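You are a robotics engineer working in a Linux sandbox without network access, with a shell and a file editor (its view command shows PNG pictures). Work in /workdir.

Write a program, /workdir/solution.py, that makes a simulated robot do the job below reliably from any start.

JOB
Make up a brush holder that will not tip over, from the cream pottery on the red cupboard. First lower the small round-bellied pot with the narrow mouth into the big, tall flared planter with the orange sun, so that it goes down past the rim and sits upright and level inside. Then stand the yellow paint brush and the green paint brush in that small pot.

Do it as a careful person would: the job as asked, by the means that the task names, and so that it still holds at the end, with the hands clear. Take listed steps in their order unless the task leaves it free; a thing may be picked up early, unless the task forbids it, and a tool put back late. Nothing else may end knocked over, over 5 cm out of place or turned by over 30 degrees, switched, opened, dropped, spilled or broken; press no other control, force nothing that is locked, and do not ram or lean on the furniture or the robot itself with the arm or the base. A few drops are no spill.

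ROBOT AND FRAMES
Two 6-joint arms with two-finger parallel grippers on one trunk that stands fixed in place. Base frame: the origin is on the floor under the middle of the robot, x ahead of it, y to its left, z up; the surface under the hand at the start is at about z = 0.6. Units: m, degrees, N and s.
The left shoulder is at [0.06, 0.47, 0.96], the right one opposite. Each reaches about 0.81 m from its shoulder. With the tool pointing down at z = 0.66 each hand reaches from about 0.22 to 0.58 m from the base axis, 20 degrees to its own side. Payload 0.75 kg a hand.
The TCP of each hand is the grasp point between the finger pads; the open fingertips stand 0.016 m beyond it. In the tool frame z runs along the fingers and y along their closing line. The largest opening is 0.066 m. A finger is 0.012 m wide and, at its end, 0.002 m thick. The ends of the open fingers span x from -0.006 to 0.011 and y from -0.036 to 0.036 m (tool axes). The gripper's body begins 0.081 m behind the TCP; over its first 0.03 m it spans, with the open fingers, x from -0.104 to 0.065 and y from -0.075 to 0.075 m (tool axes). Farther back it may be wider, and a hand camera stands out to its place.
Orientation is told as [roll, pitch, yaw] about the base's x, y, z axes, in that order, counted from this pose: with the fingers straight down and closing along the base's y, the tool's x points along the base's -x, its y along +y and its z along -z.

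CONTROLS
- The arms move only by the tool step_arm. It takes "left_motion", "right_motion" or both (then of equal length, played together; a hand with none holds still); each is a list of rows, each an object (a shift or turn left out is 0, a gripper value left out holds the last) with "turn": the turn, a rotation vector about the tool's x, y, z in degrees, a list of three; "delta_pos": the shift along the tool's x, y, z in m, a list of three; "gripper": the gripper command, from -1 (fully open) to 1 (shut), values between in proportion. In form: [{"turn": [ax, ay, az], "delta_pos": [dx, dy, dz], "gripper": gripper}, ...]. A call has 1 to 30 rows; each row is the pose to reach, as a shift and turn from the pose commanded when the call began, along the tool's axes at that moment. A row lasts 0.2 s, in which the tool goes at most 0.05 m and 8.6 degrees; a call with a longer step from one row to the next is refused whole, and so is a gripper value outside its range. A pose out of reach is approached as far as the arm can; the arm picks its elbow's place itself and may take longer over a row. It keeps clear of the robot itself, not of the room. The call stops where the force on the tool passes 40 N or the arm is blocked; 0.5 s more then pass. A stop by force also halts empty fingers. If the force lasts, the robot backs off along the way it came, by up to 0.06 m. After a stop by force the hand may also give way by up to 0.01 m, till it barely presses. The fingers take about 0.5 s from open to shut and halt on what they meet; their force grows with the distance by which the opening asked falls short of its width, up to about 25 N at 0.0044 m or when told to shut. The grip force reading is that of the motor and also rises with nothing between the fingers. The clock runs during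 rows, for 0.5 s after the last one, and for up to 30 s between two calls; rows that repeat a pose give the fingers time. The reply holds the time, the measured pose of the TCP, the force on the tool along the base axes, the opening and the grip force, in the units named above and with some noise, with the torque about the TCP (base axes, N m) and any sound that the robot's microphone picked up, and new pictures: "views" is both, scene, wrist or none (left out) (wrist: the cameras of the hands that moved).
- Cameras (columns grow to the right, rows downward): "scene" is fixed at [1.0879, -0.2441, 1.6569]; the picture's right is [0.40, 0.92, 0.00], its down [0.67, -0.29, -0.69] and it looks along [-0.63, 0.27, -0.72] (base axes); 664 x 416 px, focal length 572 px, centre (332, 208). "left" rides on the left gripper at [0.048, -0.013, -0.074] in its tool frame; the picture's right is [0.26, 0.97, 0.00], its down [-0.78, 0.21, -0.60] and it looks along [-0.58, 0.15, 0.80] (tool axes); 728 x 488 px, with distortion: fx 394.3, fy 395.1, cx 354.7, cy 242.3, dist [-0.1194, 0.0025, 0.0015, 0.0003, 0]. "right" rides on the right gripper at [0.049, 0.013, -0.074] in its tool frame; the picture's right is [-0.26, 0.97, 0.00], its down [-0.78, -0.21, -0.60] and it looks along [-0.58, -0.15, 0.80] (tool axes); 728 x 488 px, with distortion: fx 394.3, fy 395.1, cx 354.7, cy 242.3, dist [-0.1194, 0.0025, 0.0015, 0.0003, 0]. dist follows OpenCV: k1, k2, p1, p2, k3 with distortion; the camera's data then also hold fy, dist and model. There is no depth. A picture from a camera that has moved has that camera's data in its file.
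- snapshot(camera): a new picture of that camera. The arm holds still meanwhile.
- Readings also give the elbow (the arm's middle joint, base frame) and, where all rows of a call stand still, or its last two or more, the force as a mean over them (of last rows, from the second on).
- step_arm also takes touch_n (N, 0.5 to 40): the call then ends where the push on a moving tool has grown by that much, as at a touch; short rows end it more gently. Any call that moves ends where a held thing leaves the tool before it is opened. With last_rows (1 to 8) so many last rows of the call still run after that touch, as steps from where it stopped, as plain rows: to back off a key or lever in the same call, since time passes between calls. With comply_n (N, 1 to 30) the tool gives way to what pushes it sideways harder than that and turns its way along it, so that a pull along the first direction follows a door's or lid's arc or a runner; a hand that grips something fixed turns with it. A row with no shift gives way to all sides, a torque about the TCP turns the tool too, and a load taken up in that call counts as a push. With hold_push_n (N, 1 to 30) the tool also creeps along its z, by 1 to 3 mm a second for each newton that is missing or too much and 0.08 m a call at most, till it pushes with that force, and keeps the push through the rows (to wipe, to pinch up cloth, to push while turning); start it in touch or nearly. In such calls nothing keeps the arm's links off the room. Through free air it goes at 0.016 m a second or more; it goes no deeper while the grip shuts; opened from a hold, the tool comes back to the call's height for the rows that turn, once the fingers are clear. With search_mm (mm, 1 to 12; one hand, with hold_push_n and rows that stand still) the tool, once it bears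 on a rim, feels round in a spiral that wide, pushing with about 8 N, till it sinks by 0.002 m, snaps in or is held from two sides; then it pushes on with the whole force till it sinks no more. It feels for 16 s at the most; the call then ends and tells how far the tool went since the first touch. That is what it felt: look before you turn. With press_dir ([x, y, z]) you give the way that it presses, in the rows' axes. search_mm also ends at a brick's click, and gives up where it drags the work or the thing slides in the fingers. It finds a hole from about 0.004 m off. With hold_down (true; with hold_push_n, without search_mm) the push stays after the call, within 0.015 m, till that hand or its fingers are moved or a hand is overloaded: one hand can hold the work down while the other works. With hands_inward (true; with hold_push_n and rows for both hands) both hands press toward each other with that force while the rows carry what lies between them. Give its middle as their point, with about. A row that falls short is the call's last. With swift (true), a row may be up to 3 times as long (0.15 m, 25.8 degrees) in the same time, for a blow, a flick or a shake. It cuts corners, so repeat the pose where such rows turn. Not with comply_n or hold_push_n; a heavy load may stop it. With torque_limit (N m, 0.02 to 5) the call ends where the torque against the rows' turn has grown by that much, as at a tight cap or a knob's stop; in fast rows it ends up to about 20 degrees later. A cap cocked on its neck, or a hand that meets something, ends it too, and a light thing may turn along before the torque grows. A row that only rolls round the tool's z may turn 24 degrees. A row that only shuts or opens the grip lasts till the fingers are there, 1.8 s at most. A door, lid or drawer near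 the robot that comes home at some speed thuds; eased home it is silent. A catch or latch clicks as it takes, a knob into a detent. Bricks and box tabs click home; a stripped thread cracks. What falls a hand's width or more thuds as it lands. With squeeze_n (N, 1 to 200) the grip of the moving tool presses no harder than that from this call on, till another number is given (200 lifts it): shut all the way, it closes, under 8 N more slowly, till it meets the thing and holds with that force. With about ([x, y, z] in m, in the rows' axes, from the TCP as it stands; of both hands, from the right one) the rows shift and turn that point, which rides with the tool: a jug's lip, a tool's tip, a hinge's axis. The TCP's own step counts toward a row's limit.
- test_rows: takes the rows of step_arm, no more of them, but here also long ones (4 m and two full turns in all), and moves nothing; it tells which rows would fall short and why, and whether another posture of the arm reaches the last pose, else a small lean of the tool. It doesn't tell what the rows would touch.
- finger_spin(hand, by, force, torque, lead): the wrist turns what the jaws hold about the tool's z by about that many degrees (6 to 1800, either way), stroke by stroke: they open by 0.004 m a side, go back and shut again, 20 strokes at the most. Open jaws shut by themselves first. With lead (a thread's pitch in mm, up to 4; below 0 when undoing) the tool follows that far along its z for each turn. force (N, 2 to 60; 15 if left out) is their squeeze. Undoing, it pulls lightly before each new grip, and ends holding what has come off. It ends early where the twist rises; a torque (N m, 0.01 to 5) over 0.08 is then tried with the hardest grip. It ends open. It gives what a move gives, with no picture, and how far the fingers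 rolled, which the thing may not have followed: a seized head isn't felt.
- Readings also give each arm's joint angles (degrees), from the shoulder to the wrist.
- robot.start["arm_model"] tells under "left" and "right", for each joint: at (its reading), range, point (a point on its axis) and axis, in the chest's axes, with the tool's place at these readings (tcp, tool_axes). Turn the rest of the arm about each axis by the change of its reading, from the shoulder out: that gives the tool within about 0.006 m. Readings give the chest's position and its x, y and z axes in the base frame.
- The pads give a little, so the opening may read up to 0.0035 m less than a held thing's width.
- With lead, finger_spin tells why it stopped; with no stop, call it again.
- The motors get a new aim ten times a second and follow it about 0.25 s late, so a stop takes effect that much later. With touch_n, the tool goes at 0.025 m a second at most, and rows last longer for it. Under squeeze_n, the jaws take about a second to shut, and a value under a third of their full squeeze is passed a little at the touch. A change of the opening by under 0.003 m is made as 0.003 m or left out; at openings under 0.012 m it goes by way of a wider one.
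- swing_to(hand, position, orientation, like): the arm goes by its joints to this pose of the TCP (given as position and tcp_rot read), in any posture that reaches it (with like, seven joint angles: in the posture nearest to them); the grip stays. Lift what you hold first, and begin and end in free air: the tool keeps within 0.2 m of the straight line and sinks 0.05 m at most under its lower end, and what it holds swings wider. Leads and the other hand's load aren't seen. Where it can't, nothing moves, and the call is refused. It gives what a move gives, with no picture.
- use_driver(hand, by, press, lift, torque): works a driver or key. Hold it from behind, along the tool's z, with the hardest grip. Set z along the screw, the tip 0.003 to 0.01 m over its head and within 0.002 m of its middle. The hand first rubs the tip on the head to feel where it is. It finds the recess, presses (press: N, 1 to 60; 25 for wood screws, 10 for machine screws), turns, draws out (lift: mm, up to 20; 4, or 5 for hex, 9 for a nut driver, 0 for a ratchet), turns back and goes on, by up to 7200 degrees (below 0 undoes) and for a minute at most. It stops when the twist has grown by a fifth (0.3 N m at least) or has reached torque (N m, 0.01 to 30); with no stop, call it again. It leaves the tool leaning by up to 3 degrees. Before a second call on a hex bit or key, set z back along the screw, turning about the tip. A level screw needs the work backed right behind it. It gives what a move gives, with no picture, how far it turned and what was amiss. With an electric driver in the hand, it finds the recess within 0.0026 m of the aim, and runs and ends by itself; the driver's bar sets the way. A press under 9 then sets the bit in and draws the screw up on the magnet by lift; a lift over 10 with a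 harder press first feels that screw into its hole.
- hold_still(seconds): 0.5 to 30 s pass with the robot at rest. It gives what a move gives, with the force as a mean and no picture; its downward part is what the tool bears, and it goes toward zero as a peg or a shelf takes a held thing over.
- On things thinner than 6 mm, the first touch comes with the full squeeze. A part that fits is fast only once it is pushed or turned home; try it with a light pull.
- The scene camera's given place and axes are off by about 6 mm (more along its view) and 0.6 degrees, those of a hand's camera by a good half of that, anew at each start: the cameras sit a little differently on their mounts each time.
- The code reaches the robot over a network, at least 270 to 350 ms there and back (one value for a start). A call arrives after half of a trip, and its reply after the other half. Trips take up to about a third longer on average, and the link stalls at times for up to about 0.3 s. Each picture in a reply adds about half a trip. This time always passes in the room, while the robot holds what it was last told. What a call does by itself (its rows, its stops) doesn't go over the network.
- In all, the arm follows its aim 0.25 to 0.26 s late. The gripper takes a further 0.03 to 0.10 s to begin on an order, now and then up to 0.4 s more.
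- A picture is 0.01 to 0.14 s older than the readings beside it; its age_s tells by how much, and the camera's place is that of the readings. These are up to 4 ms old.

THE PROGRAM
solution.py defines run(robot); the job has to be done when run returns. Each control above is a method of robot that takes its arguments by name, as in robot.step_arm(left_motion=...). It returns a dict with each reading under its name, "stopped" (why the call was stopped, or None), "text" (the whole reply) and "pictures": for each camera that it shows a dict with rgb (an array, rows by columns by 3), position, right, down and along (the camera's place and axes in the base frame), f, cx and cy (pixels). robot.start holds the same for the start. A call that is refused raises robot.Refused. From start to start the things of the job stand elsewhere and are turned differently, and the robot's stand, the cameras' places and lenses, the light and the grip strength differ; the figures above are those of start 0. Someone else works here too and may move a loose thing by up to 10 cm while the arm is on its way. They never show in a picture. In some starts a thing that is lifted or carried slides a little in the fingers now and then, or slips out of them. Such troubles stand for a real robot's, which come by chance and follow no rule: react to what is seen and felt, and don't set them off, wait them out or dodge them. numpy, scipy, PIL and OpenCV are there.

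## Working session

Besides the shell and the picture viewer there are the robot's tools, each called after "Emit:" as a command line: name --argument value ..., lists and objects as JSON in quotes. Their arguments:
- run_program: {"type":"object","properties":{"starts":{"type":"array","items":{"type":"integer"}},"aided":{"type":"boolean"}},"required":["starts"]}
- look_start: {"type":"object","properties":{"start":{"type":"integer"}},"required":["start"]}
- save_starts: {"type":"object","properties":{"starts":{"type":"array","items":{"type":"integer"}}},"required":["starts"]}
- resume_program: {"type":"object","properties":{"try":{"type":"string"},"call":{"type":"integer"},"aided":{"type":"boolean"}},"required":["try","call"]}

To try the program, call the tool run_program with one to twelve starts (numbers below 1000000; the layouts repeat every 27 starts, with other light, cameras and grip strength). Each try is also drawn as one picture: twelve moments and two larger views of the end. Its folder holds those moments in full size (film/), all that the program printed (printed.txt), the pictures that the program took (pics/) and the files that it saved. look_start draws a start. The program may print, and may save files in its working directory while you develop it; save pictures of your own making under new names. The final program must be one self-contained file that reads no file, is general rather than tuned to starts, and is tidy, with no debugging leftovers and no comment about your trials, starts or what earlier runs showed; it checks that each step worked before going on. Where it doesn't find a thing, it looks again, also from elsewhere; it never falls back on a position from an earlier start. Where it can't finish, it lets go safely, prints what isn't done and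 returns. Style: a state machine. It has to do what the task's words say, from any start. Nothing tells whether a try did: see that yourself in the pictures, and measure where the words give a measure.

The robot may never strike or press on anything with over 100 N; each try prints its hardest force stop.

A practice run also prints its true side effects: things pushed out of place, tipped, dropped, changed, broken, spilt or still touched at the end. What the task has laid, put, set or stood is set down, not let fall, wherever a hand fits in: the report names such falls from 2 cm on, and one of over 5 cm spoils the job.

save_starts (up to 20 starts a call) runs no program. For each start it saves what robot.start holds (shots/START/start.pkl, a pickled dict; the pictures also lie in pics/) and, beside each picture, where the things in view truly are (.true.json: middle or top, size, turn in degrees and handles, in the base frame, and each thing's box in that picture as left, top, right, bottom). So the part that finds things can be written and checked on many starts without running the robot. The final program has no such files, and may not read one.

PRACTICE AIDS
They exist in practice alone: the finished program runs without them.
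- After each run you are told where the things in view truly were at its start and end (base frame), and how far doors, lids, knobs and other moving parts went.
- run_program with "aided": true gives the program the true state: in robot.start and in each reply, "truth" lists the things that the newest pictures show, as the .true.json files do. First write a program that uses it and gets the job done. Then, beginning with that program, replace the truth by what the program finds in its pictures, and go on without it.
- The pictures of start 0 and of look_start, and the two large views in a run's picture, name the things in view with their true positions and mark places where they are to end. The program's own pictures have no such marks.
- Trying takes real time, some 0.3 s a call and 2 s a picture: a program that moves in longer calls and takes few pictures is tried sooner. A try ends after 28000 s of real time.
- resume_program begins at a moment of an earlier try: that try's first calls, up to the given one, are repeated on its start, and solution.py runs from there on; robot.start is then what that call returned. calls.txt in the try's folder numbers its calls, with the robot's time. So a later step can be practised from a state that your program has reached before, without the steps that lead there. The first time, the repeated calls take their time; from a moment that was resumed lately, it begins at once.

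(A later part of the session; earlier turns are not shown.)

```bash
cd /workdir && cat src/f_space.py src/g_plan.py
```

```text
# ---------------------------------------------------------------- free space and paths

Q_LOW = np.array([-150, -90, -62, -150, 14, -168]) * DEG
Q_HIGH = np.array([150, 69, 78, 150, 118, 168]) * DEG
Q_STOP = np.array([179, 69.8, 90, 179, 127, 179]) * DEG
REACH = np.array([0.5, 0.5, 0.4, 0.2, 0.25, 0.12])   # about how far the hand goes for a radian of each joint
TIP_SPHERES, FINGER_SPHERES = 4, 16
CLUTTER = 0.015                    # height of flat things, such as keys, that may lie on the top


def hand_spheres(hand, width):
    """Spheres that fill the gripper in the tool's frame: fingertips first, then fingers, then the rest."""
    finger = [(0.003, 0.002, 0.012, 0.005), (0.002, 0.004, 0.002, 0.007),
              (0.006, 0.008, -0.012, 0.008), (-0.006, 0.008, -0.012, 0.008),
              (0.013, 0.010, -0.028, 0.010), (-0.013, 0.010, -0.028, 0.010),
              (0.018, 0.011, -0.046, 0.012), (-0.018, 0.011, -0.046, 0.012),
              (0.012, 0.016, -0.068, 0.016), (-0.012, 0.016, -0.068, 0.016)]
    rows = [(x, side * (width / 2 + y), z, r) for x, y, z, r in finger for side in (1, -1)]
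    rows += [(x, y, -0.093, 0.016) for x in (-0.015, 0.015) for y in (-0.061, -0.03, 0, 0.03, 0.061)]
    rows += [(-0.083, 0, -0.108, 0.031), (-0.045, 0, -0.115, 0.02),
             (0.053, -0.013 if hand == "left" else 0.013, -0.081, 0.014),
             (0, 0, -0.125, 0.035), (0, 0, -0.16, 0.04), (0, 0, -0.2, 0.042)]
    rows = np.array(rows)
    return rows[:, :3], rows[:, 3]


def arm_spheres(hand, q, width):
    elbow, wrist, tool = forward(hand, q)
    centres, radii = hand_spheres(hand, width)
    f, g = np.linspace(0, 0.83, 6)[:, None], np.array([0.5, 0.75])[:, None]
    fore = elbow[..., None, :] * (1 - f) + wrist[..., None, :] * f
    upper = SHOULDER[hand] * (1 - g) + elbow[..., None, :] * g
    return (np.concatenate([tool.apply(centres), fore, upper], -2),
            np.r_[radii, 0.05, 0.045, 0.04, 0.035, 0.035, 0.04, 0.05, 0.05])


def corner_gap(a, b):
    """Distance from a solid quadrant, given the distances beyond its two faces."""
    return np.hypot(np.maximum(a, 0), np.maximum(b, 0)) + np.minimum(np.maximum(a, b), 0)


class Space:
    """What one arm must keep clear of, as the world is estimated now."""

    def __init__(self, world, hand, without=None, other_arm=True):
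        self.world, self.hand = world, hand
        self.things = [(t, world.where(t).inv()) for t in world.things.values()
                       if t.known and t.hand is None and t is not without]
        self.offsets = world.x[world.at[hand, "joints"]]
        self.other = None
        if other_arm:
            other = other_hand(hand)
            centres, radii = arm_spheres(other, world.joints(other), world.readings[other].width)
            keep = np.r_[0:FINGER_SPHERES:3, FINGER_SPHERES:len(radii)]
            self.other = centres[keep], radii[keep] + 0.015

    def slack(self, q):
        """How far joint vectors are from the nearest limit; NaN counts as beyond it."""
        motor = np.nan_to_num(q - self.offsets, nan=9)
        return np.minimum(motor - Q_LOW, Q_HIGH - motor)

    def clearance(self, q, width, load=None, touch=()):
        """Least gap for each joint vector. The fingers may meet what is in `touch`; `load` is (thing, pose)."""
        points, radii = arm_spheres(self.hand, q, width)
        links = np.arange(len(radii) - 8, len(radii))
        if load:
            centres, sizes = load[0].spheres()
            points = np.concatenate([points, (tool_at(self.hand, q) @ load[1]).apply(centres)], -2)
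            radii = np.r_[radii, sizes]
        x, y, z = np.moveaxis(points, -1, 0)
        gap = z - TOP
        gap[..., FINGER_SPHERES:links[-1]] -= CLUTTER
        if "top" in touch:
            gap[..., :TIP_SPHERES] = 1
        beam = corner_gap(x - BEAM_FRONT, np.maximum(BEAM_Z[0] - z, z - BEAM_Z[1]))
        gap = np.minimum(gap, np.maximum(beam, np.abs(y) - BEAM_SIDE))
        tower = corner_gap(np.hypot(x - SHOULDER["left"][0], np.abs(y) - SHOULDER["left"][1]) - 0.09, z - 1.0)
        tower[..., links] = 1
        gap = np.minimum(gap, tower)
        if self.world.back:
            depth = self.world.back[1] - points @ self.world.back[0] - 0.015
            gap = np.minimum(gap, np.minimum(corner_gap(depth, SHELF_Z[0] - z), depth + WALL_GAP))
        for thing, into in self.things:
            apart = thing.gap(points @ into.R.T + into.p)
            if thing in touch:
                apart[..., :FINGER_SPHERES] = 1
            gap = np.minimum(gap, apart)
        if self.other:
            centres, sizes = self.other
            squares = (points ** 2).sum(-1)[..., None] - 2 * points @ centres.T + (centres ** 2).sum(-1)
            gap = np.minimum(gap, (np.sqrt(np.maximum(squares, 0)) - sizes).min(-1))
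        return (gap - radii).min(-1)

    def cost(self, stages, least=0.002):
        """Cost of passing through stages (poses, width, load, touch) of one shape; inf where it cannot be done."""
        shape = stages[0][0].shape
        index, total, first = np.arange(int(np.prod(shape))), 0, None
        joints = []
        for poses, *_ in stages:
            q = inverse(self.hand, Pose(poses.p.reshape(-1, 3)[index], poses.R.reshape(-1, 3, 3)[index]))
            slack = self.slack(q)
            first = q if first is None else first
            keep = (slack.min(-1) > 0) & (np.abs(q - first).max(-1) < 50 * DEG)
            total = np.maximum(total, (ramp(slack, np.array([8, 6, 14, 40, 16, 20]) * DEG, 0) ** 2).sum(-1))[keep]
            index, first, joints = index[keep], first[keep], [j[keep] for j in joints + [q]]
        tight = np.ones(len(index))
        for q, (_, *rest) in zip(joints, stages):
            live = np.flatnonzero(tight > least)
            for part in np.array_split(live, len(live) // 3000 + 1):
                tight[part] = np.minimum(tight[part], self.clearance(q[part], *rest))
        costs = np.full(int(np.prod(shape)), np.inf)
        costs[index] = np.where(tight > least, total + 3 * ramp(tight, 0.022, 0) ** 2, np.inf)
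        return costs.reshape(shape)

    def path(self, start, goal, width, load=None):
        """Joint vectors that lead from start to goal through free air, or None."""
        ends = np.array([start, goal])
        tips, gaps = tool_at(self.hand, ends).p, self.clearance(ends, width, load)

        def free(q):
            away = length(tool_at(self.hand, q).p[:, None] - tips)
            return self.clearance(q, width, load) > np.minimum((gaps - 0.003 + 0.2 * away).min(1), 0.028)

        def passable(a, b):
            steps = int(np.abs((b - a) * REACH).sum() / 0.012) + 2
            return free(np.linspace(a, b, steps)).all()

        if passable(start, goal):
            return [goal]
        random = self.world.random
        for spread in (0.5, 1, 1.6):
            share = np.clip(random.uniform(-0.3, 1.3, (500, 1)), 0, 1)
            nodes = start + share * (goal - start) + spread * random.uniform(0.2, 1, (500, 1)) * (
                random.standard_normal((500, 6)) * [18, 18, 18, 10, 18, 10] - [0, 12, 0, 0, 0, 0]) * DEG
            nodes = nodes[(self.slack(nodes).min(1) > 0) & free(nodes)]
            nodes = np.vstack([ends, nodes[:160]])
            costs = length((nodes[:, None] - nodes) * REACH) + 0.06
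            costs[0, 1] = costs[1, 0] = 0
            checked = set()
            for _ in range(200):
                before = dijkstra(costs, indices=1, return_predecessors=True)[1]
                if before[0] < 0:
                    break
                route = [0]
                while route[-1] != 1:
                    route.append(before[route[-1]])
                blocked = next((edge for edge in zip(route, route[1:])
                                if edge not in checked and not passable(*nodes[list(edge)])), None)
                if blocked is None:
                    return list(nodes[route[1:]])
                checked.update(zip(route, route[1:route.index(blocked[1])]))
                costs[blocked] = costs[blocked[::-1]] = 0
        return None


# ---------------------------------------------------------------- choice of hand, grip and place

POT_OPEN, POT_LOOSE, BRUSH_OPEN = 0.034, 0.018, 0.032
POT_LEAN = 19 * DEG                # how the pot's wall leans in at the rim
TIP_CORNERS = np.array([[0.0076, 0, 0.0175], [-0.0021, 0, 0.0168]])
RELAY_COST = 2.5
SLIDES = (0.022, 0.036)            # how far the planter may be slid to make room

Plan = namedtuple("Plan", "hand thing grip spin relay cost")


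def spun(angle):
    return Pose(np.zeros(3), axis_rot(2, angle))


def backed(poses, distance):
    return poses.shifted(-distance * poses.axis)


def is_pottery(thing):
    return isinstance(thing, Vessel)


def opening(thing):
    if is_pottery(thing):
        return POT_LOOSE if thing.inside else POT_OPEN
    return BRUSH_OPEN


def grips(thing):
    """Tool poses in the thing's frame with their costs, and whether each will do for the last step."""
    if is_pottery(thing):
        pitch, side = grid(np.arange(-28, 29, 7) * DEG, [0, np.pi])
        lean = POT_LEAN if thing.name == "pot" else -10 * DEG
        R = axis_rot(1, np.pi - lean) @ axis_rot(2, side + np.pi / 2) @ axis_rot(1, pitch)
        p = [thing.radii[-1] - WALL / 2 + 0.003 * np.sin(lean), 0, thing.height - 0.003]
        return Pose(p, R), (pitch / (25 * DEG)) ** 2, np.ones(len(pitch), bool)
    station, pitch, flip = grid([0.03, 0.055, 0.08, 0.105, 0.122, 0.14], np.arange(-35, 36, 10) * DEG, [0, np.pi])
    R = axis_rot(1, np.pi / 2 + pitch) @ axis_rot(2, flip + np.pi)
    depth = (TIP_CORNERS @ np.swapaxes(R, 1, 2))[..., 0]
    along = (depth.max(1) - Brush.RADIUS - 0.003 * R[:, 0, 0]) / R[:, 0, 2]
    held = np.stack([np.full_like(along, 0.003), 0 * along, along], -1)
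    poses = Pose(station[:, None] * UP - (R @ held[..., None])[..., 0], R)
    costs = ((station - 0.118) / 0.07) ** 2 + (pitch / (38 * DEG)) ** 4 + 0.2 * (flip > 0)
    return poses, costs, (station > 0.1) & (flip == 0)


def spins(thing, step=10):
    """Turns about the thing's own axis that leave it as it is, and what they cost."""
    if is_pottery(thing):
        angles = np.arange(0, 360, step) * DEG
        return angles, 0 * angles
    angles = np.array([0, -10, 10, -19, 19, -27, 27, -34, 34] if step <= 10 else [0, -12, 12]) * DEG
    return angles, (angles / (16 * DEG)) ** 2


def resting(thing, pose):
    """The pose of a thing at rest, with a brush's spin set to zero."""
    return pose if is_pottery(thing) else Pose(pose.p, lying(pose.p, np.arctan2(pose.axis[1], pose.axis[0])).R)


def hover(thing, tools):
    """Where the open hand waits above a grip."""
    return backed(tools, 0.055) if is_pottery(thing) else tools.shifted(0.055 * UP)


def top_stages(thing, tools):
    touch = (thing, "top")
    return [(tools, opening(thing), None, touch), (hover(thing, tools), opening(thing), None, ()),
            (tools.shifted(0.03 * UP), 0.008, None, touch)]


def goal_vessel(world, thing):
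    return world.things["planter" if is_pottery(thing) else "pot"]


def goal_poses(world, thing):
    """Poses in which the thing may be let go at the end, and what they cost."""
    vessel = goal_vessel(world, thing)
    floor = world.where(vessel).p + FLOOR * UP
    if is_pottery(thing):
        angles, costs = spins(thing)
        return Pose(floor, axis_rot(2, angles)), costs
    toward, lean, aside, spin = grid(np.arange(0, 360, 15) * DEG, np.array([12, 22, 30]) * DEG, [0, -0.012, 0.012],
                                     np.arange(-120, 121, 30) * DEG)
    ahead = np.sqrt((vessel.mouth - 0.011) ** 2 - aside ** 2) - (vessel.height - FLOOR) * np.tan(lean)
    foot = ahead[:, None] * heading(toward) + aside[:, None] * heading(toward + np.pi / 2) + 0.004 * UP
    poses = Pose(floor + foot, axis_rot(2, toward) @ axis_rot(1, lean) @ axis_rot(2, spin + np.pi))
    costs = 0.3 * ((lean - 19 * DEG) / (12 * DEG)) ** 2 + 0.15 * (aside != 0)
    if any(isinstance(t, Brush) and t.inside for t in world.things.values()):
        return poses, costs
    keep = aside == 0              # the first brush had better lean away from where the hands come from
    return poses[keep], (costs + 1.5 * ramp(np.abs(spin), 90 * DEG, 20 * DEG))[keep]


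def goal_rise(world, thing, poses):
    """The shift from goal poses to where the thing waits over the vessel's middle, clear of the planter."""
    return (world.where(goal_vessel(world, thing)).p - poses.p) * [1, 1, 0] + 0.125 * UP


def goal_costs(space, thing, poses, grip):
    """Cost of each goal pose with each grip, as grips by poses."""
    tools, rise = poses[None] @ grip[:, None], goal_rise(space.world, thing, poses)
    if is_pottery(thing):
        return space.cost([(tools, POT_LOOSE, None, ()), (tools.shifted(rise), 0.006, None, ()),
                           (backed(tools, 0.03), POT_LOOSE, None, ())], least=-0.001)
    costs = space.cost([(tools, BRUSH_OPEN, None, ()), (tools.shifted(rise), 0.008, None, ()),
                        (tools.shifted(0.2 * rise), 0.008, None, ()), (tools.shifted(0.45 * rise), 0.008, None, ()),
                        (backed(tools, 0.06), BRUSH_OPEN, None, ())])
    shaft = np.concatenate([poses.shifted(k * rise).apply(thing.spheres()[0]) for k in np.arange(0, 0.9, 0.06)], 1)
    for other, into in space.things:
        if not is_pottery(other):
            costs += 2 * ramp(other.gap(shaft @ into.R.T + into.p).min(1) - Brush.RADIUS, 0.008, -0.004)
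    return costs


def footprint(thing, poses):
    if is_pottery(thing):
        return poses.apply(np.vstack([thing.rings[5, ::4], [0, 0, 0]]))
    return poses.apply(np.array([(0, y, s) for s in np.arange(0, 0.181, 0.02) for y in (-0.012, 0.012)]))


def room_on_top(world, thing, poses):
    """How far the thing, standing in each of these poses, is from the top's edges and the other things."""
    points = footprint(thing, poses)
    depth = world.back[1] - points @ world.back[0]
    room = np.minimum(depth, TOP_DEPTH - depth).min(1)
    for other in world.things.values():
        if other.known and other.on_top and other is not thing:
            pose = world.where(other)
            gap = length((points - pose.p)[..., :2]) - other.radius if is_pottery(other) \
                else other.gap(pose.inv().apply(points * [1, 1, 0] + TOP * UP))
            room = np.minimum(room, gap.min(1))
    return room


def free_spots(world, thing):
    """Poses on the bare top in which the thing can be set down for another grip, and what they cost."""
    spots, here = top_points(0.025).reshape(-1, 3), world.where(thing).p
    spots = spots[within_top(world, spots, 0.03) & (length((spots - here)[:, :2]) < 0.45)]
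    if is_pottery(thing):
        poses, margin = Pose(spots, np.eye(3)), 0.012
    else:
        i, angle = grid(np.arange(len(spots)), np.arange(0, 360, 30) * DEG)
        poses, margin = lying(spots[i], angle), 0.008
    points, room = footprint(thing, poses), room_on_top(world, thing, poses)
    covered_by_it = (length((points - here)[..., :2]) < 0.06) & thing.on_top
    keep = (room > margin) & (world.is_bare(points) | covered_by_it).all(1)
    return poses[keep], ramp(room[keep], margin + 0.025, margin)


def top_costs(space, thing, poses, grip, step=10):
    """Cost of each grip with each spin for a thing that rests in these poses, as poses by grips by spins."""
    angles, costs = spins(thing, step)
    tools = poses[:, None, None] @ spun(angles)[None, None] @ grip[None, :, None]
    return space.cost(top_stages(thing, tools), -0.001 if thing.inside else 0.002) + costs


def pick_costs(world, thing, hand, avoid=()):
    """Cost of taking the thing where it is, as grips by spins. `avoid` lists (hand, tool pose) that failed."""
    grip, grip_costs, _ = grips(thing)
    here = resting(thing, world.where(thing))
    costs = top_costs(Space(world, hand, other_arm=False), thing, here[None], grip)[0] + grip_costs[:, None]
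    tools = here @ spun(spins(thing)[0])[None] @ grip[:, None]
    for tried in (pose for tried_hand, pose in avoid if tried_hand == hand):
        costs += 2 * ramp(length(tools.p - tried.p) / 0.04 + length(tools.R - tried.R).sum(-1) / 1.5, 1, 0)
    return costs


def finish_costs(world, thing, hand):
    """Cost of bringing the thing to its goal with each grip."""
    grip, _, final = grips(thing)
    goals, extra = goal_poses(world, thing)
    costs = np.full(len(final), np.inf)
    costs[final] = (goal_costs(Space(world, hand, thing, other_arm=False), thing, goals, grip[final]) + extra).min(1)
    return costs


def choose_plan(world, thing, avoid=()):
    """The cheapest way to get a thing to its goal, if need be by setting it down on the way."""
    (grip, grip_costs, _), angles = grips(thing), spins(thing)[0]
    picks = {hand: pick_costs(world, thing, hand, avoid) for hand in HANDS}
    finish = {hand: finish_costs(world, thing, hand) for hand in HANDS}
    plans = []
    for hand in HANDS:
        total = picks[hand] + finish[hand][:, None]
        g, s = np.unravel_index(total.argmin(), total.shape)
        plans.append(Plan(hand, thing, grip[g], angles[s], None, total[g, s]))
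    if min(plan.cost for plan in plans) > RELAY_COST + 1:
        spots, spot_costs = free_spots(world, thing)
        spaces = {hand: Space(world, hand, without=thing, other_arm=False) for hand in HANDS}
        onward = np.full(len(spot_costs), np.inf)
        for hand in HANDS:
            good = cheapest(finish[hand] + grip_costs, 6)
            costs = top_costs(spaces[hand], thing, spots, grip[good], 20).min(2) + (finish[hand] + grip_costs)[good]
            onward = np.minimum(onward, costs.min(1, initial=np.inf))
        near = cheapest(onward + spot_costs, 400)
        for hand in HANDS:
            good = cheapest(picks[hand].min(1), 24)
            total = top_costs(spaces[hand], thing, spots[near], grip[good], 20).min(2) + picks[hand].min(1)[good] \
                + (onward + spot_costs)[near, None] + RELAY_COST
            if total.size:
                i, g = np.unravel_index(total.argmin(), total.shape)
                plans.append(Plan(hand, thing, grip[good[g]], angles[picks[hand][good[g]].argmin()],
                                  spots[near[i]], total[i, g]))
    best = min(plans, key=lambda plan: plan.cost)
    return best if np.isfinite(best.cost) else None


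def hardship(world, things):
    """How hard it is to pick up the things and to bring the first to its goal, with the best hand for each."""
    costs = [min(pick_costs(world, thing, hand).min() for hand in HANDS) for thing in things]
    costs.append(min((finish_costs(world, things[0], hand) + grips(things[0])[1]).min() for hand in HANDS))
    return np.minimum(costs, 15).sum()


def choose_slide(world, things, moved):
    """A plan that slides the planter a little, if that makes it much easier to deal with the things."""
    planter = world.things["planter"]
    (grip, grip_costs, _), angles, here = grips(planter), spins(planter)[0], world.where(planter)
    ways, distances = grid(np.arange(0, 360, 30) * DEG, SLIDES)
    shifts = distances[:, None] * heading(ways)
    spots = here.shifted(shifts)
    leading = spots.p[:, None] + planter.radii[0] * heading(ways[:, None] + np.linspace(-1, 1, 9))
    extra = 40 * distances + 3 * (1 - world.is_bare(leading).mean(1))
    extra[(room_on_top(world, planter, spots) < 0) | (length(shifts + moved) > SLIDES[-1] + 0.002)] = np.inf
    offsets = angles - ways[:, None]
    extra = (extra[:, None] + 8 * np.sin(offsets) ** 2 + (np.cos(offsets) < 0))[:, None] + grip_costs[:, None]
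    load = [t for t in world.things.values() if t is planter or t.inside]
    best = Plan(None, planter, None, None, None, hardship(world, things) - 1)
    starts = {hand: top_costs(Space(world, hand, other_arm=False), planter, here[None], grip)[0] for hand in HANDS}
    for i in np.flatnonzero(np.isfinite(extra).any((1, 2))):
        poses = [t.pose for t in load]
        for thing in load:
            thing.pose = thing.pose.shifted(shifts[i])
        after = hardship(world, things)
        for hand in HANDS:
            there = top_costs(Space(world, hand, other_arm=False), planter, spots[i][None], grip)[0]
            costs = after + extra[i] + (starts[hand] + there) / 2
            g, s = np.unravel_index(costs.argmin(), costs.shape)
            if costs[g, s] < best.cost:
                best = Plan(hand, planter, grip[g], angles[s], spots[i], costs[g, s])
        for thing, pose in zip(load, poses):
            thing.pose = pose
    return best if best.hand else None


def cheapest(costs, count):
    order = np.argsort(costs)[:count]
    return order[np.isfinite(costs[order])]


def choose_view(world, hand, targets, steep=False, avoid=()):
    """A posture from which the hand's camera sees the target points, not from the places in `avoid`, or None."""
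    random, count = world.random, 4000
    space, centre = Space(world, hand), targets.mean(0)
    size = length(targets - centre).max()
    slant = np.sqrt(random.uniform(0, 1, count)) * (30 if steep else 50) * DEG
    R = axis_rot(2, random.uniform(-np.pi, np.pi, count)) @ axis_rot(1, np.pi - slant) \
        @ axis_rot(2, random.uniform(-np.pi, np.pi, count))
    distance = random.uniform(0.16, 0.34, count) + size
    cameras = Pose(centre - distance[:, None] * R[..., 2], R @ axis_rot(0, -10 * DEG))
    q = inverse(hand, cameras @ world.mounts[hand].inv())
    keep = np.flatnonzero(space.slack(q).min(1) > 4 * DEG)[:500]
    keep = keep[space.clearance(q[keep], FULL_OPEN) > 0.04]
    costs = slant[keep] / 0.5 + distance[keep] / 0.25 + length((q[keep] - world.joints(hand)) * REACH) / 0.35
    for eye in avoid:
        costs += 3 * ramp(length(cameras.p[keep] - eye), 0.12, 0.03)
    best = [(cost + 4 * world.hidden(targets, cameras.p[i]).mean(), i)
            for cost, i in sorted(zip(costs, keep))[:40]]
    return q[min(best)[1]] if best else None


def choose_park(world, hand, eye):
    """A posture over the beam that leaves the top to the other arm and to the scene camera at `eye`."""
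    side, space = 1 if hand == "left" else -1, Space(world, hand)
    waist, shoulder, elbow = grid(np.arange(-90, 91, 15) * DEG, np.array([-60, -45, -30]) * DEG,
                                  np.array([25, 40, 55]) * DEG)
    q = np.stack([waist, shoulder, elbow, 0 * waist, np.minimum(80 * DEG - shoulder - elbow, 100 * DEG), 0 * waist], -1)
    points, radii = arm_spheres(hand, q, FULL_OPEN)
    costs = length((q - world.joints(hand)) * REACH) - 4 * np.minimum((side * points[..., 1]).min(1), 0.3)
    for thing in world.things.values():
        if thing.known:
            ray = unit(world.where(thing).p - eye)
            miss = length(np.cross(points - eye, ray)) - radii
            costs += (0.3 if thing.name in ("bowl", "cup") else 1) * ramp(miss.min(1), 0.06, 0)
    costs[space.clearance(q, FULL_OPEN) < 0.04] = np.inf
    return [q[i] for i in cheapest(costs, 4)]
```

```bash
cd /workdir && cat src/h_arm.py src/z_dev.py; cat tr.sh vm.py lib.py ed.py
```

```text
# ---------------------------------------------------------------- moving an arm

class Setback(Exception):
    """A step did not go as planned."""


class Arm:
    """Moves one arm along joint paths and makes up for the lag that friction leaves in its joints."""

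    def __init__(self, robot, world, hand):
        self.robot, self.world, self.hand = robot, world, hand
        self.command = world.readings[hand].q
        self.way = np.zeros(6)              # the way that each joint last went
        self.learned = np.zeros((2, 6))     # further lag when going up and going down

    @property
    def width(self):
        return self.world.readings[self.hand].width

    @property
    def tool(self):
        return self.world.tool(self.hand)

    def lag(self, q, way):
        """The reading less the command, once the joints have come to rest after going these ways."""
        reach = length((forward(self.hand, q)[1] - SHOULDER[self.hand])[:2])
        rising = np.array([-0.12, -0.3, -0.7, -0.15, 0.55, -0.1]) * DEG + self.learned[0]
        falling = np.array([0.14, 0.2 + 3.2 * reach, 0.1, 0.1, 0.8, 0.25]) * DEG + self.learned[1]
        return np.where(way > 0, rising, np.where(way < 0, falling, 0))

    def send(self, commands, width=None, **options):
        """Plays rows that pass through these joint commands; returns the last reply."""
        for first in range(0, len(commands), 30):
            batch = np.array(commands[first:first + 30])
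            steps = tool_at(self.hand, self.command).inv() @ tool_at(self.hand, batch)
            rows = [{"delta_pos": p.tolist(), "turn": turn.tolist()} for p, turn in zip(steps.p, rotvec(steps.R) / DEG)]
            if width is not None:
                rows[0]["gripper"] = float(np.clip(1 - 2 * width / FULL_OPEN, -1, 1))
            try:
                reply = self.robot.step_arm(**{self.hand + "_motion": rows}, **options)
            except self.robot.Refused as refusal:
                raise Setback(f"a move was refused ({refusal})")
            self.note(reply)
            self.command = batch[-1]
            if reply["stopped"] or "as far as the arm can" in reply["text"]:
                self.resync()
            if reply["stopped"]:
                raise Setback(f"the {self.hand} arm {reply['stopped']}")
        return reply

    def note(self, reply):
        for hand in HANDS:
            self.world.note_reading(hand, read_arm(hand, reply))

    def resync(self):
        """Rows count from the commanded pose; where that is not known, sets it to where the arm is."""
        reading = self.world.readings[self.hand]
        self.command, self.way = reading.q - [0, 0.4 * DEG, 0, 0, 0, 0], np.zeros(6)
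        pose = tool_at(self.hand, self.command)
        angles = Rotation.from_matrix(pose.R @ DOWN_POSE).as_euler("xyz", degrees=True)
        try:
            self.note(self.robot.swing_to(hand=self.hand, position=pose.p.tolist(), orientation=angles.tolist(),
                                          like=list(reading.angles)))
        except self.robot.Refused:
            self.command = reading.q

    def rest(self, width=None, rows=1, **options):
        return self.send([self.command] * rows, width, **options)

    def follow(self, legs, step=0.04, width=None, free=True, **options):
        """Goes through legs of true joint vectors, `step` metres a row, with a short halt after each."""
        start = here = self.world.readings[self.hand].q
        last, commands, travel = self.command, [], np.zeros(6)
        for leg in legs:
            corners = [last]
            for there in self.world.motor_joints(self.hand, np.array(leg)):
                change = there - here
                way = np.where(np.abs(change) > 0.06 * DEG, np.sign(change), self.way)
                travel = np.where(way == self.way, travel, 0) + np.abs(change)
                corners += [here - self.lag(here, way), there - self.lag(there, way)]
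                here, self.way = there, way
            corners = list(np.minimum(corners, Q_STOP))
            fine = np.vstack([np.linspace(a, b, int(np.abs(b - a).max() / (0.3 * DEG)) + 2)[:-1]
                              for a, b in zip(corners, corners[1:])] + corners[-1:])
            tools = tool_at(self.hand, fine)
            turns = length(rotvec((tools[:-1].inv() @ tools[1:]).R))
            need = np.maximum(length(np.diff(tools.p, axis=0)) / step, turns / min(7 * DEG, 5 * step))
            clock = np.r_[0, np.cumsum(np.maximum(need, np.abs(np.diff(fine, axis=0)).max(1) / (9 * DEG)) + 1e-9)]
            ticks = np.linspace(0, clock[-1], int(clock[-1]) + 2)[1:]
            last = corners[-1]
            commands += list(np.stack([np.interp(ticks, clock, column) for column in fine.T], -1)) + [last]
        self.send(commands, width, **options)
        if free:
            q = self.world.readings[self.hand].q
            surprise = np.clip(q - here, -2 * DEG, 2 * DEG) * np.where(travel > 0.5 * DEG, 0.8, 0.5)
            self.learned += surprise * np.where([self.way >= 0, self.way <= 0], 1, 0.4)

    def line(self, goal, step=0.015, width=None, free=True, **options):
        """Goes straight to a true tool pose."""
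        start = self.tool
        count = int(length(goal.p - start.p) / 0.015 + length(rotvec(goal.R @ start.R.T)) / (5 * DEG)) + 1
        q = inverse(self.hand, start.toward(goal, np.arange(1, count + 1) / count))
        here = self.world.joints(self.hand)
        slack = Space(self.world, self.hand, other_arm=False).slack
        allowed = np.minimum(slack(here), 0) - np.array([10, 2, 10, 15, 7, 5]) * DEG
        if not (slack(q) > allowed).all() or np.abs(np.diff(np.vstack([here, q]), axis=0)).max() > 40 * DEG:
            raise Setback(f"a straight move is out of the {self.hand} arm's reach")
        self.follow([q], step, width, free, **options)

    def trim(self, goal, within=0.0035):
        """Closes what is left of the gap to a true tool pose."""
        for _ in range(2):
            if length(goal.p - self.tool.p) + 0.06 * length(rotvec(goal.R @ self.tool.R.T)) < within:
                return
            self.line(goal)

    def travel(self, goal, width=None, load=None):
        """Goes through free air to a true joint vector; tells whether there was a path."""
        space = Space(self.world, self.hand)
        path = space.path(self.world.joints(self.hand), goal, max(self.width, width or 0), load)
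        if path is not None:
            self.follow([[q] for q in path], 0.03 if load else 0.04, width)
        return path is not None


# ================= dev only
import pickle as _pk, time as _tm, traceback as _tb
np.set_printoptions(suppress=True, linewidth=200, precision=1)
_LOG, _N, _STATES = [], [0], []
_TR = open("trace.txt", "w")
def _t(*a):
    print(*a, file=_TR, flush=True)
class _Rec:
    def __init__(s, r): s.r = r; s.Refused = r.Refused; s.start = r.start; _LOG.append(("start", {}, r.start))
    def __getattr__(s, n):
        def f(**k):
            o = getattr(s.r, n)(**k); _LOG.append((n, k, o)); return o
        return f
def _overlay(world, view, rgb):
    im = (255 * (rgb[:, :, ::-1] / 255.) ** .75).astype('u1').copy()
    things = [t for t in world.things.values() if t.known]
    if view.camera != 'scene': things.append(world.fingers[view.camera])
    for thing, f, u, ok, scale, J in world.gather(view, things, world.x):
        for p, o in zip(u, ok):
            if o: cv2.circle(im, (int(round(p[0] * 8)), int(round(p[1] * 8))), 8 if len(u) > 2 else 20, (255, 255, 0) if thing.name in ('pot', 'yellow') else (255, 0, 255) if thing.name == 'green' else (0, 255, 0), -1 if len(u) > 2 else 1, cv2.LINE_AA, 3)
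    return im
def _pose(w, t):
    if not t.known: return t.name[:3] + "?"
    P = w.where(t); c = P.p if is_pottery(t) else P.p + .09 * P.axis
    s = t.name[:3] + ("*" if t.hand else "@" if t.inside else "") + str(np.round(1e3 * c).astype(int).tolist()).replace(" ", "")
    tilt = np.degrees(np.arccos(np.clip(P.axis[2], -1, 1)))
    return s + ("t%.0f" % tilt if is_pottery(t) and tilt > .5 else "" if is_pottery(t) else "t%.0fy%.0f" % (tilt, np.degrees(np.arctan2(P.axis[1], P.axis[0]))))
_vi = View.__init__
def _vinit(s, camera, picture, readings): _vi(s, camera, picture, readings); s.rgb = picture["rgb"]
View.__init__ = _vinit
_ob = observe
def observe(world, view, *a, **k):
    _STATES.append(dict(call=len(_LOG) - 1, camera=view.camera, x=world.x.copy(), P=world.P.astype("f8"), readings={h: (r.q, r.pose.p, r.pose.R, r.width, r.angles) for h, r in world.readings.items()}, mounts={h: (m.p, m.R) for h, m in world.mounts.items()}, back=world.back, bare=world.bare.copy(),
        things={n: (t.pose.p, t.pose.R, t.hand, t.inside and t.inside.name) for n, t in world.things.items() if t.known}))
    m = _ob(world, view, *a, **k); n = _N[0]; _N[0] += 1
    im = _overlay(world, view, view.rgb); cv2.putText(im, f"{n} c{len(_LOG) - 1}", (5, 25), 0, .7, (0, 255, 255), 2)
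    cv2.imwrite(f"v{n:03d}.jpg", im)
    _t(f"  v{n} {view.camera[0]}", *[_pose(world, t) for t in world.things.values() if t.name not in ("bowl", "cup")], *[f"{k[:3]}{a}/{b}" for k, (a, b) in m.items() if k not in ("bowl", "cup")])
    return m
_fo = Arm.follow
def _follow(s, legs, *a, **k):
    try: _fo(s, legs, *a, **k)
    finally:
        g = tool_at(s.hand, np.array(legs[-1][-1])); o = _LOG[-1][2]
        _t(f"    c{len(_LOG) - 1} {s.hand[0]} legs{len(legs)} err", 1e3 * (s.tool.p - g.p), "%.1fdeg" % np.degrees(length(rotvec(s.tool.R @ g.R.T))), "q", np.round(np.degrees(s.world.readings[s.hand].q)).astype(int), "F", np.array(o.get(s.hand + "_contact_force", 0)), "w%.1f" % (1e3 * s.width), o.get("stopped") or "")
Arm.follow = _follow
def _wrap(name):
    f = getattr(Job, name)
    def g(s, *a, **k):
        _t(name, "" if s.wanted is None else s.wanted.name, "t=%.0f" % next((o["clock"] for _, _, o in _LOG[::-1] if "clock" in o), 0), "w", *["%.1f" % (1e3 * x.width) for x in s.arms.values()])
        try: r = f(s, *a, **k)
        except Setback as e: _t("SETBACK", e); raise
        if name == "decide" and r == s.approach:
            p = s.plan; g = p.grip
            _t("  plan", p.hand, p.thing.name, "g%.0f" % np.degrees(np.arcsin(g.R[1, 2])) if is_pottery(p.thing) else "s%.0f p%.0f%s" % (1e3 * g.apply(np.array([[.003, 0, .013]]))[0, 2], np.degrees(np.arcsin(-g.R[2, 2])), "f" if g.R[2, 0] < 0 else ""), "spin%.0f" % np.degrees(p.spin), "cost%.1f" % p.cost, None if p.relay is None else 1e3 * p.relay.p)
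        return r
    setattr(Job, name, g)
for _n in ("survey decide search approach grasp slide lift carry lower release inspect recover finish give_up").split():
    if hasattr(Job, _n): _wrap(_n)
_run = run
def run(robot):
    try: _run(_Rec(robot))
    except Exception:
        _t(_tb.format_exc()); print(_tb.format_exc()[-600:])
    finally:
        for _, _, o in _LOG:
            for p in o.get("pictures", {}).values():
                p["rgb"] = cv2.imencode(".png", p["rgb"])[1] if p["rgb"].ndim == 3 else p["rgb"]
        _pk.dump(_LOG, open("log.pkl", "wb")); _pk.dump(_STATES, open("states.pkl", "wb"))
#!/bin/sh
# tr.sh RUN  -> compact state list ; tr.sh RUN from to -> lines
f=$(ls -d /workdir/runs/$1)/trace.txt
if [ -z "$2" ]; then grep -n -E '^[a-zA-Z]|^  plan' $f | sed -E 's/^([0-9]+):([a-z_]{3})[a-z_]* +[a-z]* t=.*/\1\2/; s/^[0-9]+:  plan (.)[a-z]* (...)[a-z]*/[\1 \2/; s/ None$/]/; s/cost/c/; s/spin/r/' | tr '\n' ' '; echo; else sed -n "$2,$3p" $f | sed -E 's/ +/ /g; s/\[ /[/g; s/legs1 //' | cut -c1-${4:-170}; fi
import sys,cv2,glob
from logm import grid
ims=[]
for spec in sys.argv[1].split('+'):
    r,ns=spec.split(':');d=glob.glob(f'/workdir/runs/{r}')[0];fs=sorted(glob.glob(d+'/v???.jpg'))
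    ims+=[cv2.imread(fs[int(i)]) for i in ns.split(',')]
grid(ims,int(sys.argv[2]) if len(sys.argv)>2 else 3,'/workdir/t.png',float(sys.argv[3]) if len(sys.argv)>3 else .7)
"""dev helpers: load the sources as one module, truth, overlays"""
import glob,pickle,json,sys,time
import numpy as np,cv2
np.set_printoptions(suppress=True,linewidth=200,precision=3)
exec(compile(''.join(open(f).read() for f in sorted(glob.glob('/workdir/src/[a-y]_*.py'))),'/workdir/all.py','exec'))
open('/workdir/all.py','w').write(''.join(open(f).read() for f in sorted(glob.glob('/workdir/src/[a-y]_*.py'))))
from logm import grid as montage
NAMES={'pot':'sun pinch pot','planter':'sun planter','bowl':'sun bowl','cup':'doodled cup'}
def truth(s):
    out={};br=[]
    for s2 in (s,s+27,s-27):
      for c in('scene','left','right'):
        try: th=json.load(open(f'/workdir/shots/{s2}/pics/000_{c}.true.json'))['things']
        except FileNotFoundError: continue
        for t in th:
            for n,k in NAMES.items():
                if t['name']==k and n not in out: out[n]=np.array(t.get('centre',t.get('top')))
            if t['name']=='paint brush' and not any(length(np.array(t['centre'])-b[0])<.01 for b in br): br.append((np.array(t['centre']),np.radians(t['yaw'])))
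            if t['name']=='key bunch':
                n=heading(np.radians(t['yaw']+70));out['back']=(n,n@np.array(t['centre'])+.283);out['keys']=np.array(t['centre'])
    br.sort(key=lambda b:b[0]@out['back'][0] if 'back' in out else b[0][0]+b[0][1])
    for n,b in zip(('yellow','green'),br): out[n]=b
    return out
def overlay(world,view,rgb):
    im=(255*(rgb[:,:,::-1]/255.)**.75).astype('u1').copy()
    things=[t for t in world.things.values() if t.known]
    if view.camera!='scene': things.append(world.fingers[view.camera])
    for thing,f,u,ok,scale,J in world.gather(view,things,world.x):
        for p,o in zip(u,ok):
            if o: cv2.circle(im,(int(round(p[0]*8)),int(round(p[1]*8))),8 if len(u)>2 else 20,(255,255,0) if thing.name in('pot','yellow') else (255,0,255) if thing.name=='green' else (0,255,0),-1 if len(u)>2 else 1,cv2.LINE_AA,3)
    return im
def errors(world,T):
    o={}
    for n,t in world.things.items():
        if n not in T: continue
        if not t.known: o[n]=None;continue
        P=world.where(t)
        if isinstance(t,Vessel): o[n]=np.round(1e3*(P.p-T[n])[:2]).astype(int).tolist()
        else: o[n]=np.round(np.r_[1e3*(P.p+.09*P.axis-T[n][0])[:2],(np.degrees(np.arctan2(P.axis[1],P.axis[0])-T[n][1])+180)%360-180]).astype(int).tolist()
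    return o
_RUNS={}
def load_run(r):
    if r not in _RUNS:
        d=glob.glob(f'/workdir/runs/{r}')[0];_RUNS.clear();_RUNS[r]=(pickle.load(open(d+'/log.pkl','rb')),pickle.load(open(d+'/states.pkl','rb')))
    return _RUNS[r]
def state(r,n):
    """world before observe n, its view, rgb"""
    L,S=load_run(r);s=S[n];w=World();w.x,w.P,w.back,w.bare=s['x'].copy(),s['P'].copy(),s['back'],s['bare'].copy()
    w.readings={h:Reading(q,Pose(p,R),wd,a) for h,(q,p,R,wd,a) in s['readings'].items()};w.mounts={h:Pose(*m) for h,m in s['mounts'].items()}
    for k,(p,R,h,i) in s['things'].items():t=w.things[k];t.pose,t.hand,t.inside=Pose(p,R),h,i and w.things[i]
    w.back_seen=()
    return (w,)+view_of(r,n,w)
def view_of(r,n,w):
    L,S=load_run(r);s=S[n];p=dict(L[s['call']][2]['pictures'][s['camera']]);p['rgb']=cv2.imdecode(p['rgb'],1)
    return View(s['camera'],p,{h:Reading(q,Pose(pp,R),wd,a) for h,(q,pp,R,wd,a) in s['readings'].items()}),p['rgb']
def show(w,t):
    if not t.known:return t.name[:3]+'?'
    P=w.where(t);c=P.p if is_pottery(t) else P.p+.09*P.axis
    return t.name[:3]+('*' if t.hand else '@' if t.inside else '')+str(np.round(1e3*c).astype(int).tolist()).replace(' ','')+'t%.0f'%np.degrees(tilt(P))+('' if is_pottery(t) else 'y%.0f'%np.degrees(np.arctan2(P.axis[1],P.axis[0])))
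def crop(w,v,im,thing,size=.11,px=300):
    c=w.camera(v).inv().apply(w.where(thing,v).p[None]+.09*UP);u=v.pixels(c)[0];k=px/(2*size*v.f[0]/c[0,2])
    return cv2.warpAffine(im,np.array([[k,0,px/2-k*u[0]],[0,k,px/2-k*u[1]]]),(px,px),flags=cv2.INTER_CUBIC)
def sub(f,a,b):
    f='/workdir/src/'+f+'.py' if '/' not in f and not f.endswith('.py') else f
    s=open(f).read();assert s.count(a)==1,(f,s.count(a),a);open(f,'w').write(s.replace(a,b))
```

```bash
cd /workdir && ls runs | tail -20; ls runs/010_start7 | head -20; ./tr.sh 010_start7; ./tr.sh 010_start12; ./tr.sh 010_start10; grep -n "left the tool" runs/010_start7/trace.txt | cut -c1-200
```

```text
004_start4
004_start7
005_start8
006_start9
007_start0
008_start0
009_start0
009_start14
009_start8
009_start9
010_start1
010_start10
010_start11
010_start12
010_start2
010_start3
010_start4
010_start5
010_start6
010_start7
calls.txt
film
film.png
log.pkl
pics
printed.txt
solution.py
states.pkl
trace.txt
v000.jpg
v001.jpg
v002.jpg
v003.jpg
v004.jpg
v005.jpg
v006.jpg
v007.jpg
v008.jpg
v009.jpg
v010.jpg
1sur 8dec 12dec [l pot g21 r230 c3.9] 14app 18dec 23dec [r pot g0 r10 c5.4 [275.  50. 600.] 25app 29gra 32lif 36car 41low 45rel 49dec [l pot g0 r90 c2.9] 51app 58gra 62lif 64:SETBACK the left arm stopped in row 6 (left hand): the held thing left the tool; the commanded pose is now the measured one 65rec 69dec [l pot g0 r110 c2.9] 71app 75gra 78lif 82car 87low 96rel 99ins 103dec [r yel s105 p-5 r-10 c3.6 [ 300. -140.  604.] 105app 110gra 117lif 121car 125low 129rel 133dec [l yel s140 p15 r0 c0.2] 135app 140gra 146lif 148:SETBACK the left arm stopped in row 6 (left hand): the held thing left the tool; the commanded pose is now the measured one 149rec 153dec [l yel s142 p35 r0 c1.6] 155app 159gra 165lif 169car 171:SETBACK the left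 arm stopped in row 12 (left hand): the held thing left the tool; the commanded pose is now the measured one 172rec 175dec [l yel s140 p5 r0 c0.3] 177app 181gra 185lif 189car 194low 201rel 203ins 207dec [r gre s105 p5 r0 c4.4 [ 300. -140.  604.] 209app 215gra 219lif 223car 227low 231rel 235dec [l gre s140 p15 r0 c1.1] 237app 244gra 250lif 254car 258car 262low 269rel 271ins 275dec 276fin 
1sur 8dec 12dec [l pot g14 r240 c3.3] 14app 18gra 23lif 27car 32low 39rel 42ins 46dec 51dec [r yel s140 p15 r10 c2.0] 53app 57gra 62lif 66car 70car 74low 81rel 83ins 87dec 92dec [l pla g-14 r240 c5.4 [382.2 141.3 600. ] 94app 99gra 102sli 106ins 110dec [l gre s55 p-15 r-10 c7.4 [440. 325. 604.] 112app 116gra 121:SETBACK the green is not between the fingers 122rec 126dec [l pla g7 r120 c8.5 [362.4 176.4 600. ] 128app 133gra 137sli 141ins 145dec [l gre s79 p-25f r0 c7.7 [330.   52.9 604. ] 147app 151dec 152dec 156dec [l gre s104 p-25f r-10 c7.7 [305.   77.9 604. ] 158app 162gra 167lif 171car 176low 180rel 184dec [r gre s141 p25 r0 c1.9] 186app 191gra 197lif 201car 206low 213rel 215ins 219dec 220fin 
1sur 8dec 12dec [l pot g14 r260 c3.2] 14app 18gra 23lif 27car 32low 44rel 47ins 54dec 59dec [r yel s122 p5 r0 c3.7 [452.9 -70.  604. ] 61app 65gra 69lif 73car 77low 81rel 85dec [l yel s140 p15 r0 c0.2] 87app 93gra 97lif 101car 106low 114rel 116ins 120dec [l gre s105 p15 r0 c3.6 [490.  75. 604.] 122app 127gra 131lif 135car 139low 143rel 147dec [l gre s140 p15 r0 c0.9] 149app 153gra 157lif 161car 165low 172rel 174ins 178dec 179fin 
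64:SETBACK the left arm stopped in row 6 (left hand): the held thing left the tool; the commanded pose is now the measured one
148:SETBACK the left arm stopped in row 6 (left hand): the held thing left the tool; the commanded pose is now the measured one
171:SETBACK the left arm stopped in row 12 (left hand): the held thing left the tool; the commanded pose is now the measured one
```

```bash
cd /workdir && ./tr.sh 010_start7 49 80; echo ...; ./tr.sh 010_start7 135 190; cat runs/010_start7/printed.txt
```

```text
decide pot t=68 w 33.9 34.3
 plan left pot g0 spin90 cost2.9 None
approach pot t=68 w 33.9 34.3
 c29 r err [0.5 -2.9 2. ] 0.6deg q [30 -31 25 0 84 0] F [8.2 5.5 4.3] w34.3 
 c30 l err [0.1 -2.1 -1.4] 0.3deg q [-63 53 -16 6 75 -72] F [-8.1 17.1 6.4] w33.9 
 v20 s pot[274,52,600] pla[504,159,600] yel[260,-128,604]t90y-94 gre[509,-168,604]t90y-109 pot60/90 pla47/71 yel12/12 gre18/18
 v21 l pot[275,53,600] pla[504,159,600] yel[260,-127,604]t90y-94 gre[509,-168,604]t90y-109 pot90/138 pla42/103 yel2/2 gre0/4
 c32 l err [-1.7 -1.7 -5.3] 0.1deg q [-63 53 -15 7 74 -72] F [9.3 -20. -8.5] w33.9 
 c33 l err [-1.9 1.2 -1.5] 0.2deg q [-63 52 -14 7 74 -71] F [10.5 -21.3 -8.7] w33.9 
grasp pot t=82 w 33.9 34.3
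 c34 l err [1.7 -4. 5.9] 1.0deg q [-62 56 -11 8 66 -72] F [1.2 -5.9 4.6] w33.9 
 c35 l err [0.1 0.3 -0.1] 0.2deg q [-62 56 -11 8 66 -72] F [-5.8 8.6 5.3] w33.9 
 v22 l pot[275,53,600] pla[504,159,600] yel[260,-127,604]t90y-94 gre[509,-168,604]t90y-109 pot55/103 pla37/65
lift pot t=88 w 5.5 34.3
 c39 l err [0.2 1.2 -1.8] 0.3deg q [-62 51 -10 7 70 -71] F [1. -2. 4.6] w0.0 
SETBACK the left arm stopped in row 6 (left hand): the held thing left the tool; the commanded pose is now the measured one
recover pot t=92 w 0.0 34.3
 c41 l err [-1.2 2.5 -3.8] 0.5deg q [-63 46 -11 6 78 -70] F [0.6 2.1 -8.5] w33.9 
 v23 s pot[269,80,600] pla[504,159,600] yel[260,-127,604]t90y-94 gre[509,-168,604]t90y-109 pot71/91 pla46/71 yel15/15 gre18/18
 v24 l pot[269,80,600] pla[504,159,600] yel[260,-127,604]t90y-94 gre[509,-168,604]t90y-109 pot76/123 pla51/125 yel1/1 gre0/2
decide pot t=97 w 33.9 34.3
 plan left pot g0 spin110 cost2.9 None
approach pot t=97 w 33.9 34.3
 c43 l legs2 err [-0.5 0.4 -0.3] 0.2deg q [-61 48 -7 1 71 -86] F [1.8 -3.7 4.7] w33.9 
 v25 s pot[269,80,600] pla[504,159,600] yel[260,-127,604]t90y-94 gre[509,-168,604]t90y-109 pot57/91 pla47/71 yel2/16 gre18/18
 v26 l pot[269,80,600] pla[505,159,600] yel[260,-127,604]t90y-94 gre[509,-168,604]t90y-109 pot77/142 pla19/78
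grasp pot t=101 w 33.9 34.3
 c45 l err [2.2 -0.1 0.8] 0.3deg q [-60 53 -4 1 63 -86] F [3.6 -6.7 3.9] w33.9 
 v27 l pot[269,80,600] pla[505,159,600] yel[260,-126,604]t90y-94 gre[509,-168,604]t90y-109 pot34/101 pla14/44
lift pot t=107 w 7.0 34.3
 c48 l err [0.4 1. -3.1] 0.3deg q [-60 48 -2 2 67 -86] F [9.2 -15.9 -14.2] w6.6 
 v28 s pot*[264,89,633]t6 pla[505,159,600] yel[260,-127,604]t90y-94 gre[509,-168,604]t90y-109 pot54/93 pla46/71 yel0/9 gre18/18
...
approach yellow t=187 w 65.5 17.9
 c85 r err [-0.6 -3.8 2.1] 0.7deg q [30 -31 25 0 84 0] F [8.3 6.7 5.3] w17.9 
 c86 l err [-2.1 0.9 -1.1] 0.5deg q [-58 54 -6 -17 33 40] F [-8. 14.4 8.3] w32.4 
 v47 s pot@[505,160,607]t1 pla[506,158,600] yel[300,-48,604]t90y90 gre[509,-169,604]t90y-109 pot45/48 pla47/71 yel17/18 gre18/18
 v48 l pot@[505,160,607]t1 pla[506,158,600] yel[300,-48,604]t90y90 gre[509,-169,604]t90y-110 yel18/18 gre5/18
grasp yellow t=198 w 32.4 17.9
 c88 l err [-0.6 -3.1 -1.7] 0.3deg q [-58 61 -11 -18 31 42] F [-8.2 13.4 10.6] w32.4 
 c89 l err [-4.7 2.1 -5.3] 0.8deg q [-58 61 -10 -18 31 42] F [9.4 -14.8 -11.2] w32.4 
 c90 l err [-4.4 2. -4. ] 0.8deg q [-58 61 -10 -18 31 42] F [3.9 -8.8 -12.3] w32.4 
 c91 l err [0.9 -4.6 2.9] 0.4deg q [-58 63 -12 -19 30 42] F [-6.2 10.7 9.6] w32.4 
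 v49 l pot@[505,160,607]t1 pla[506,158,600] yel[300,-48,604]t90y90 gre[509,-169,604]t90y-110 yel18/18 gre8/18
lift yellow t=209 w 7.0 17.9
 c95 l err [-1.5 1.5 -2.6] 0.5deg q [-58 57 -9 -17 32 41] F [0.4 -3.5 2.8] w0.0 
SETBACK the left arm stopped in row 6 (left hand): the held thing left the tool; the commanded pose is now the measured one
recover yellow t=213 w 0.0 17.9
 c97 l err [-1. -0.8 1. ] 0.6deg q [-58 48 -6 -15 38 38] F [9.6 -15.3 -12.1] w33.9 
 v50 s pot@[505,160,607]t1 pla[506,158,600] yel[303,-40,604]t90y90 gre[509,-169,604]t90y-110 pot44/48 pla46/71 yel18/18 gre18/18
 v51 l pot@[505,160,607]t1 pla[506,158,600] yel[303,-40,604]t90y90 gre[509,-169,604]t90y-110 yel18/18 gre7/18
decide yellow t=217 w 33.9 17.9
 plan left yellow s142 p35 spin0 cost1.6 None
approach yellow t=217 w 33.9 17.9
 c99 l err [-1.8 1.2 0.6] 0.3deg q [-53 51 10 -93 23 119] F [3.3 -4.3 3.7] w30.8 
 v52 s pot@[505,160,607]t1 pla[506,158,600] yel[303,-40,604]t90y90 gre[509,-169,604]t90y-110 pot47/48 pla47/71 yel5/18 gre18/18
 v53 l pot@[506,160,607]t1 pla[506,158,600] yel[303,-41,604]t90y90 gre[509,-169,604]t90y-110 yel18/18 gre11/18
grasp yellow t=222 w 30.8 17.9
 c101 l err [1.8 -1.9 -0. ] 0.5deg q [-53 59 5 -102 23 128] F [-5.8 7.4 11.6] w30.8 
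 c102 l err [-0.2 2.6 -2.4] 0.4deg q [-52 59 6 -102 23 129] F [6.7 -9.5 -14.9] w30.8 
 c103 l err [1.8 -0.6 0.8] 0.3deg q [-52 59 5 -102 23 128] F [-1.7 2.5 -6.4] w30.8 
 c104 l err [1.7 -1. 1. ] 0.4deg q [-52 61 4 -104 23 131] F [-8.4 10.9 13.9] w30.8 
 v54 l pot@[506,160,607]t1 pla[506,158,600] yel[303,-41,604]t90y90 gre[509,-169,604]t90y-110 yel18/18 gre0/18
lift yellow t=233 w 7.0 17.9
 c107 l err [0.6 1.7 -2.5] 0.2deg q [-52 55 7 -97 23 123] F [6.3 -9. -14.9] w7.0 
 v55 s pot@[506,160,607]t1 pla[506,158,600] yel*[307,-40,642]t90y90 gre[509,-169,604]t90y-110 pot47/48 pla47/71 yel0/18 gre18/18
 v56 l pot@[506,160,607]t1 pla[506,157,600] yel*[307,-41,643]t91y90 gre[509,-169,604]t90y-110 yel9/18 gre11/18
carry yellow t=236 w 7.0 17.9
 c110 l legs3 err [-72.5 -90.5 -130.1] 102.4deg q [-42 41 13 -87 25 55] F [5.1 -3.2 2.2] w0.0 
SETBACK the left arm stopped in row 12 (left hand): the held thing left the tool; the commanded pose is now the measured one
recover yellow t=242 w 0.0 17.9
 v57 s pot@[506,160,607]t1 pla[506,157,600] yel[350,18,604]t90y106 gre[509,-169,604]t90y-110 pot43/48 pla47/71 yel18/18 gre11/18
 v58 l pot@[506,160,606]t1 pla[506,158,600] yel[350,18,604]t90y106 gre[509,-169,604]t90y-110 pot8/22 pla14/35 gre13/18
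decide yellow t=245 w 33.9 17.9
 plan left yellow s140 p5 spin0 cost0.3 None
approach yellow t=245 w 33.9 17.9
 c113 l err [2.1 0.2 3.1] 0.5deg q [-53 52 -5 -4 41 18] F [-10.7 14.6 7.5] w30.8 
 v59 s pot@[506,160,606]t1 pla[506,158,600] yel[350,18,604]t90y106 gre[509,-169,604]t90y-110 pot45/48 pla47/71 yel18/18 gre18/18
 v60 l pot@[506,160,606]t1 pla[507,158,600] yel[350,17,604]t90y106 gre[509,-169,604]t90y-110 pla1/2 yel18/18 gre12/18
grasp yellow t=250 w 30.8 17.9
 c115 l err [-0.4 -0.7 -0.9] 0.2deg q [-53 59 -8 -4 38 19] F [-8.8 12.5 9.9] w30.8 
 c116 l err [0.2 -1.2 0.1] 0.1deg q [-53 61 -10 -4 37 19] F [-8.4 12.5 10.4] w30.8 
 v61 l pot@[506,160,606]t1 pla[507,158,600] yel[350,17,604]t90y105 gre[509,-169,604]t90y-110 yel18/18 gre0/1
lift yellow t=257 w 7.4 17.9
 c119 l err [-0.7 0.6 1.2] 0.2deg q [-53 55 -6 -5 40 20] F [10.6 -13.1 -13.9] w7.4 
 v62 s pot@[506,160,606]t1 pla[507,158,600] yel*[350,19,645]t89y106 gre[509,-169,604]t90y-110 pot44/48 pla46/71 yel12/18 gre18/18
 v63 l pot@[506,160,606]t1 pla[507,158,600] yel*[350,18,645]t90y105 gre[509,-169,604]t90y-110 yel17/18 gre5/18
carry yellow t=260 w 7.4 17.9
 c121 l legs2 err [-2.9 1.5 0.2] 0.6deg q [-54 45 1 84 81 32] F [3.2 -3.5 4. ] w7.4 
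Setback: the left arm stopped in row 6 (left hand): the held thing left the tool; the commanded pose is now the measured one
Setback: the left arm stopped in row 6 (left hand): the held thing left the tool; the commanded pose is now the measured one
Setback: the left arm stopped in row 12 (left hand): the held thing left the tool; the commanded pose is now the measured one
Done: the pot sits in the planter and both brushes stand in it
```

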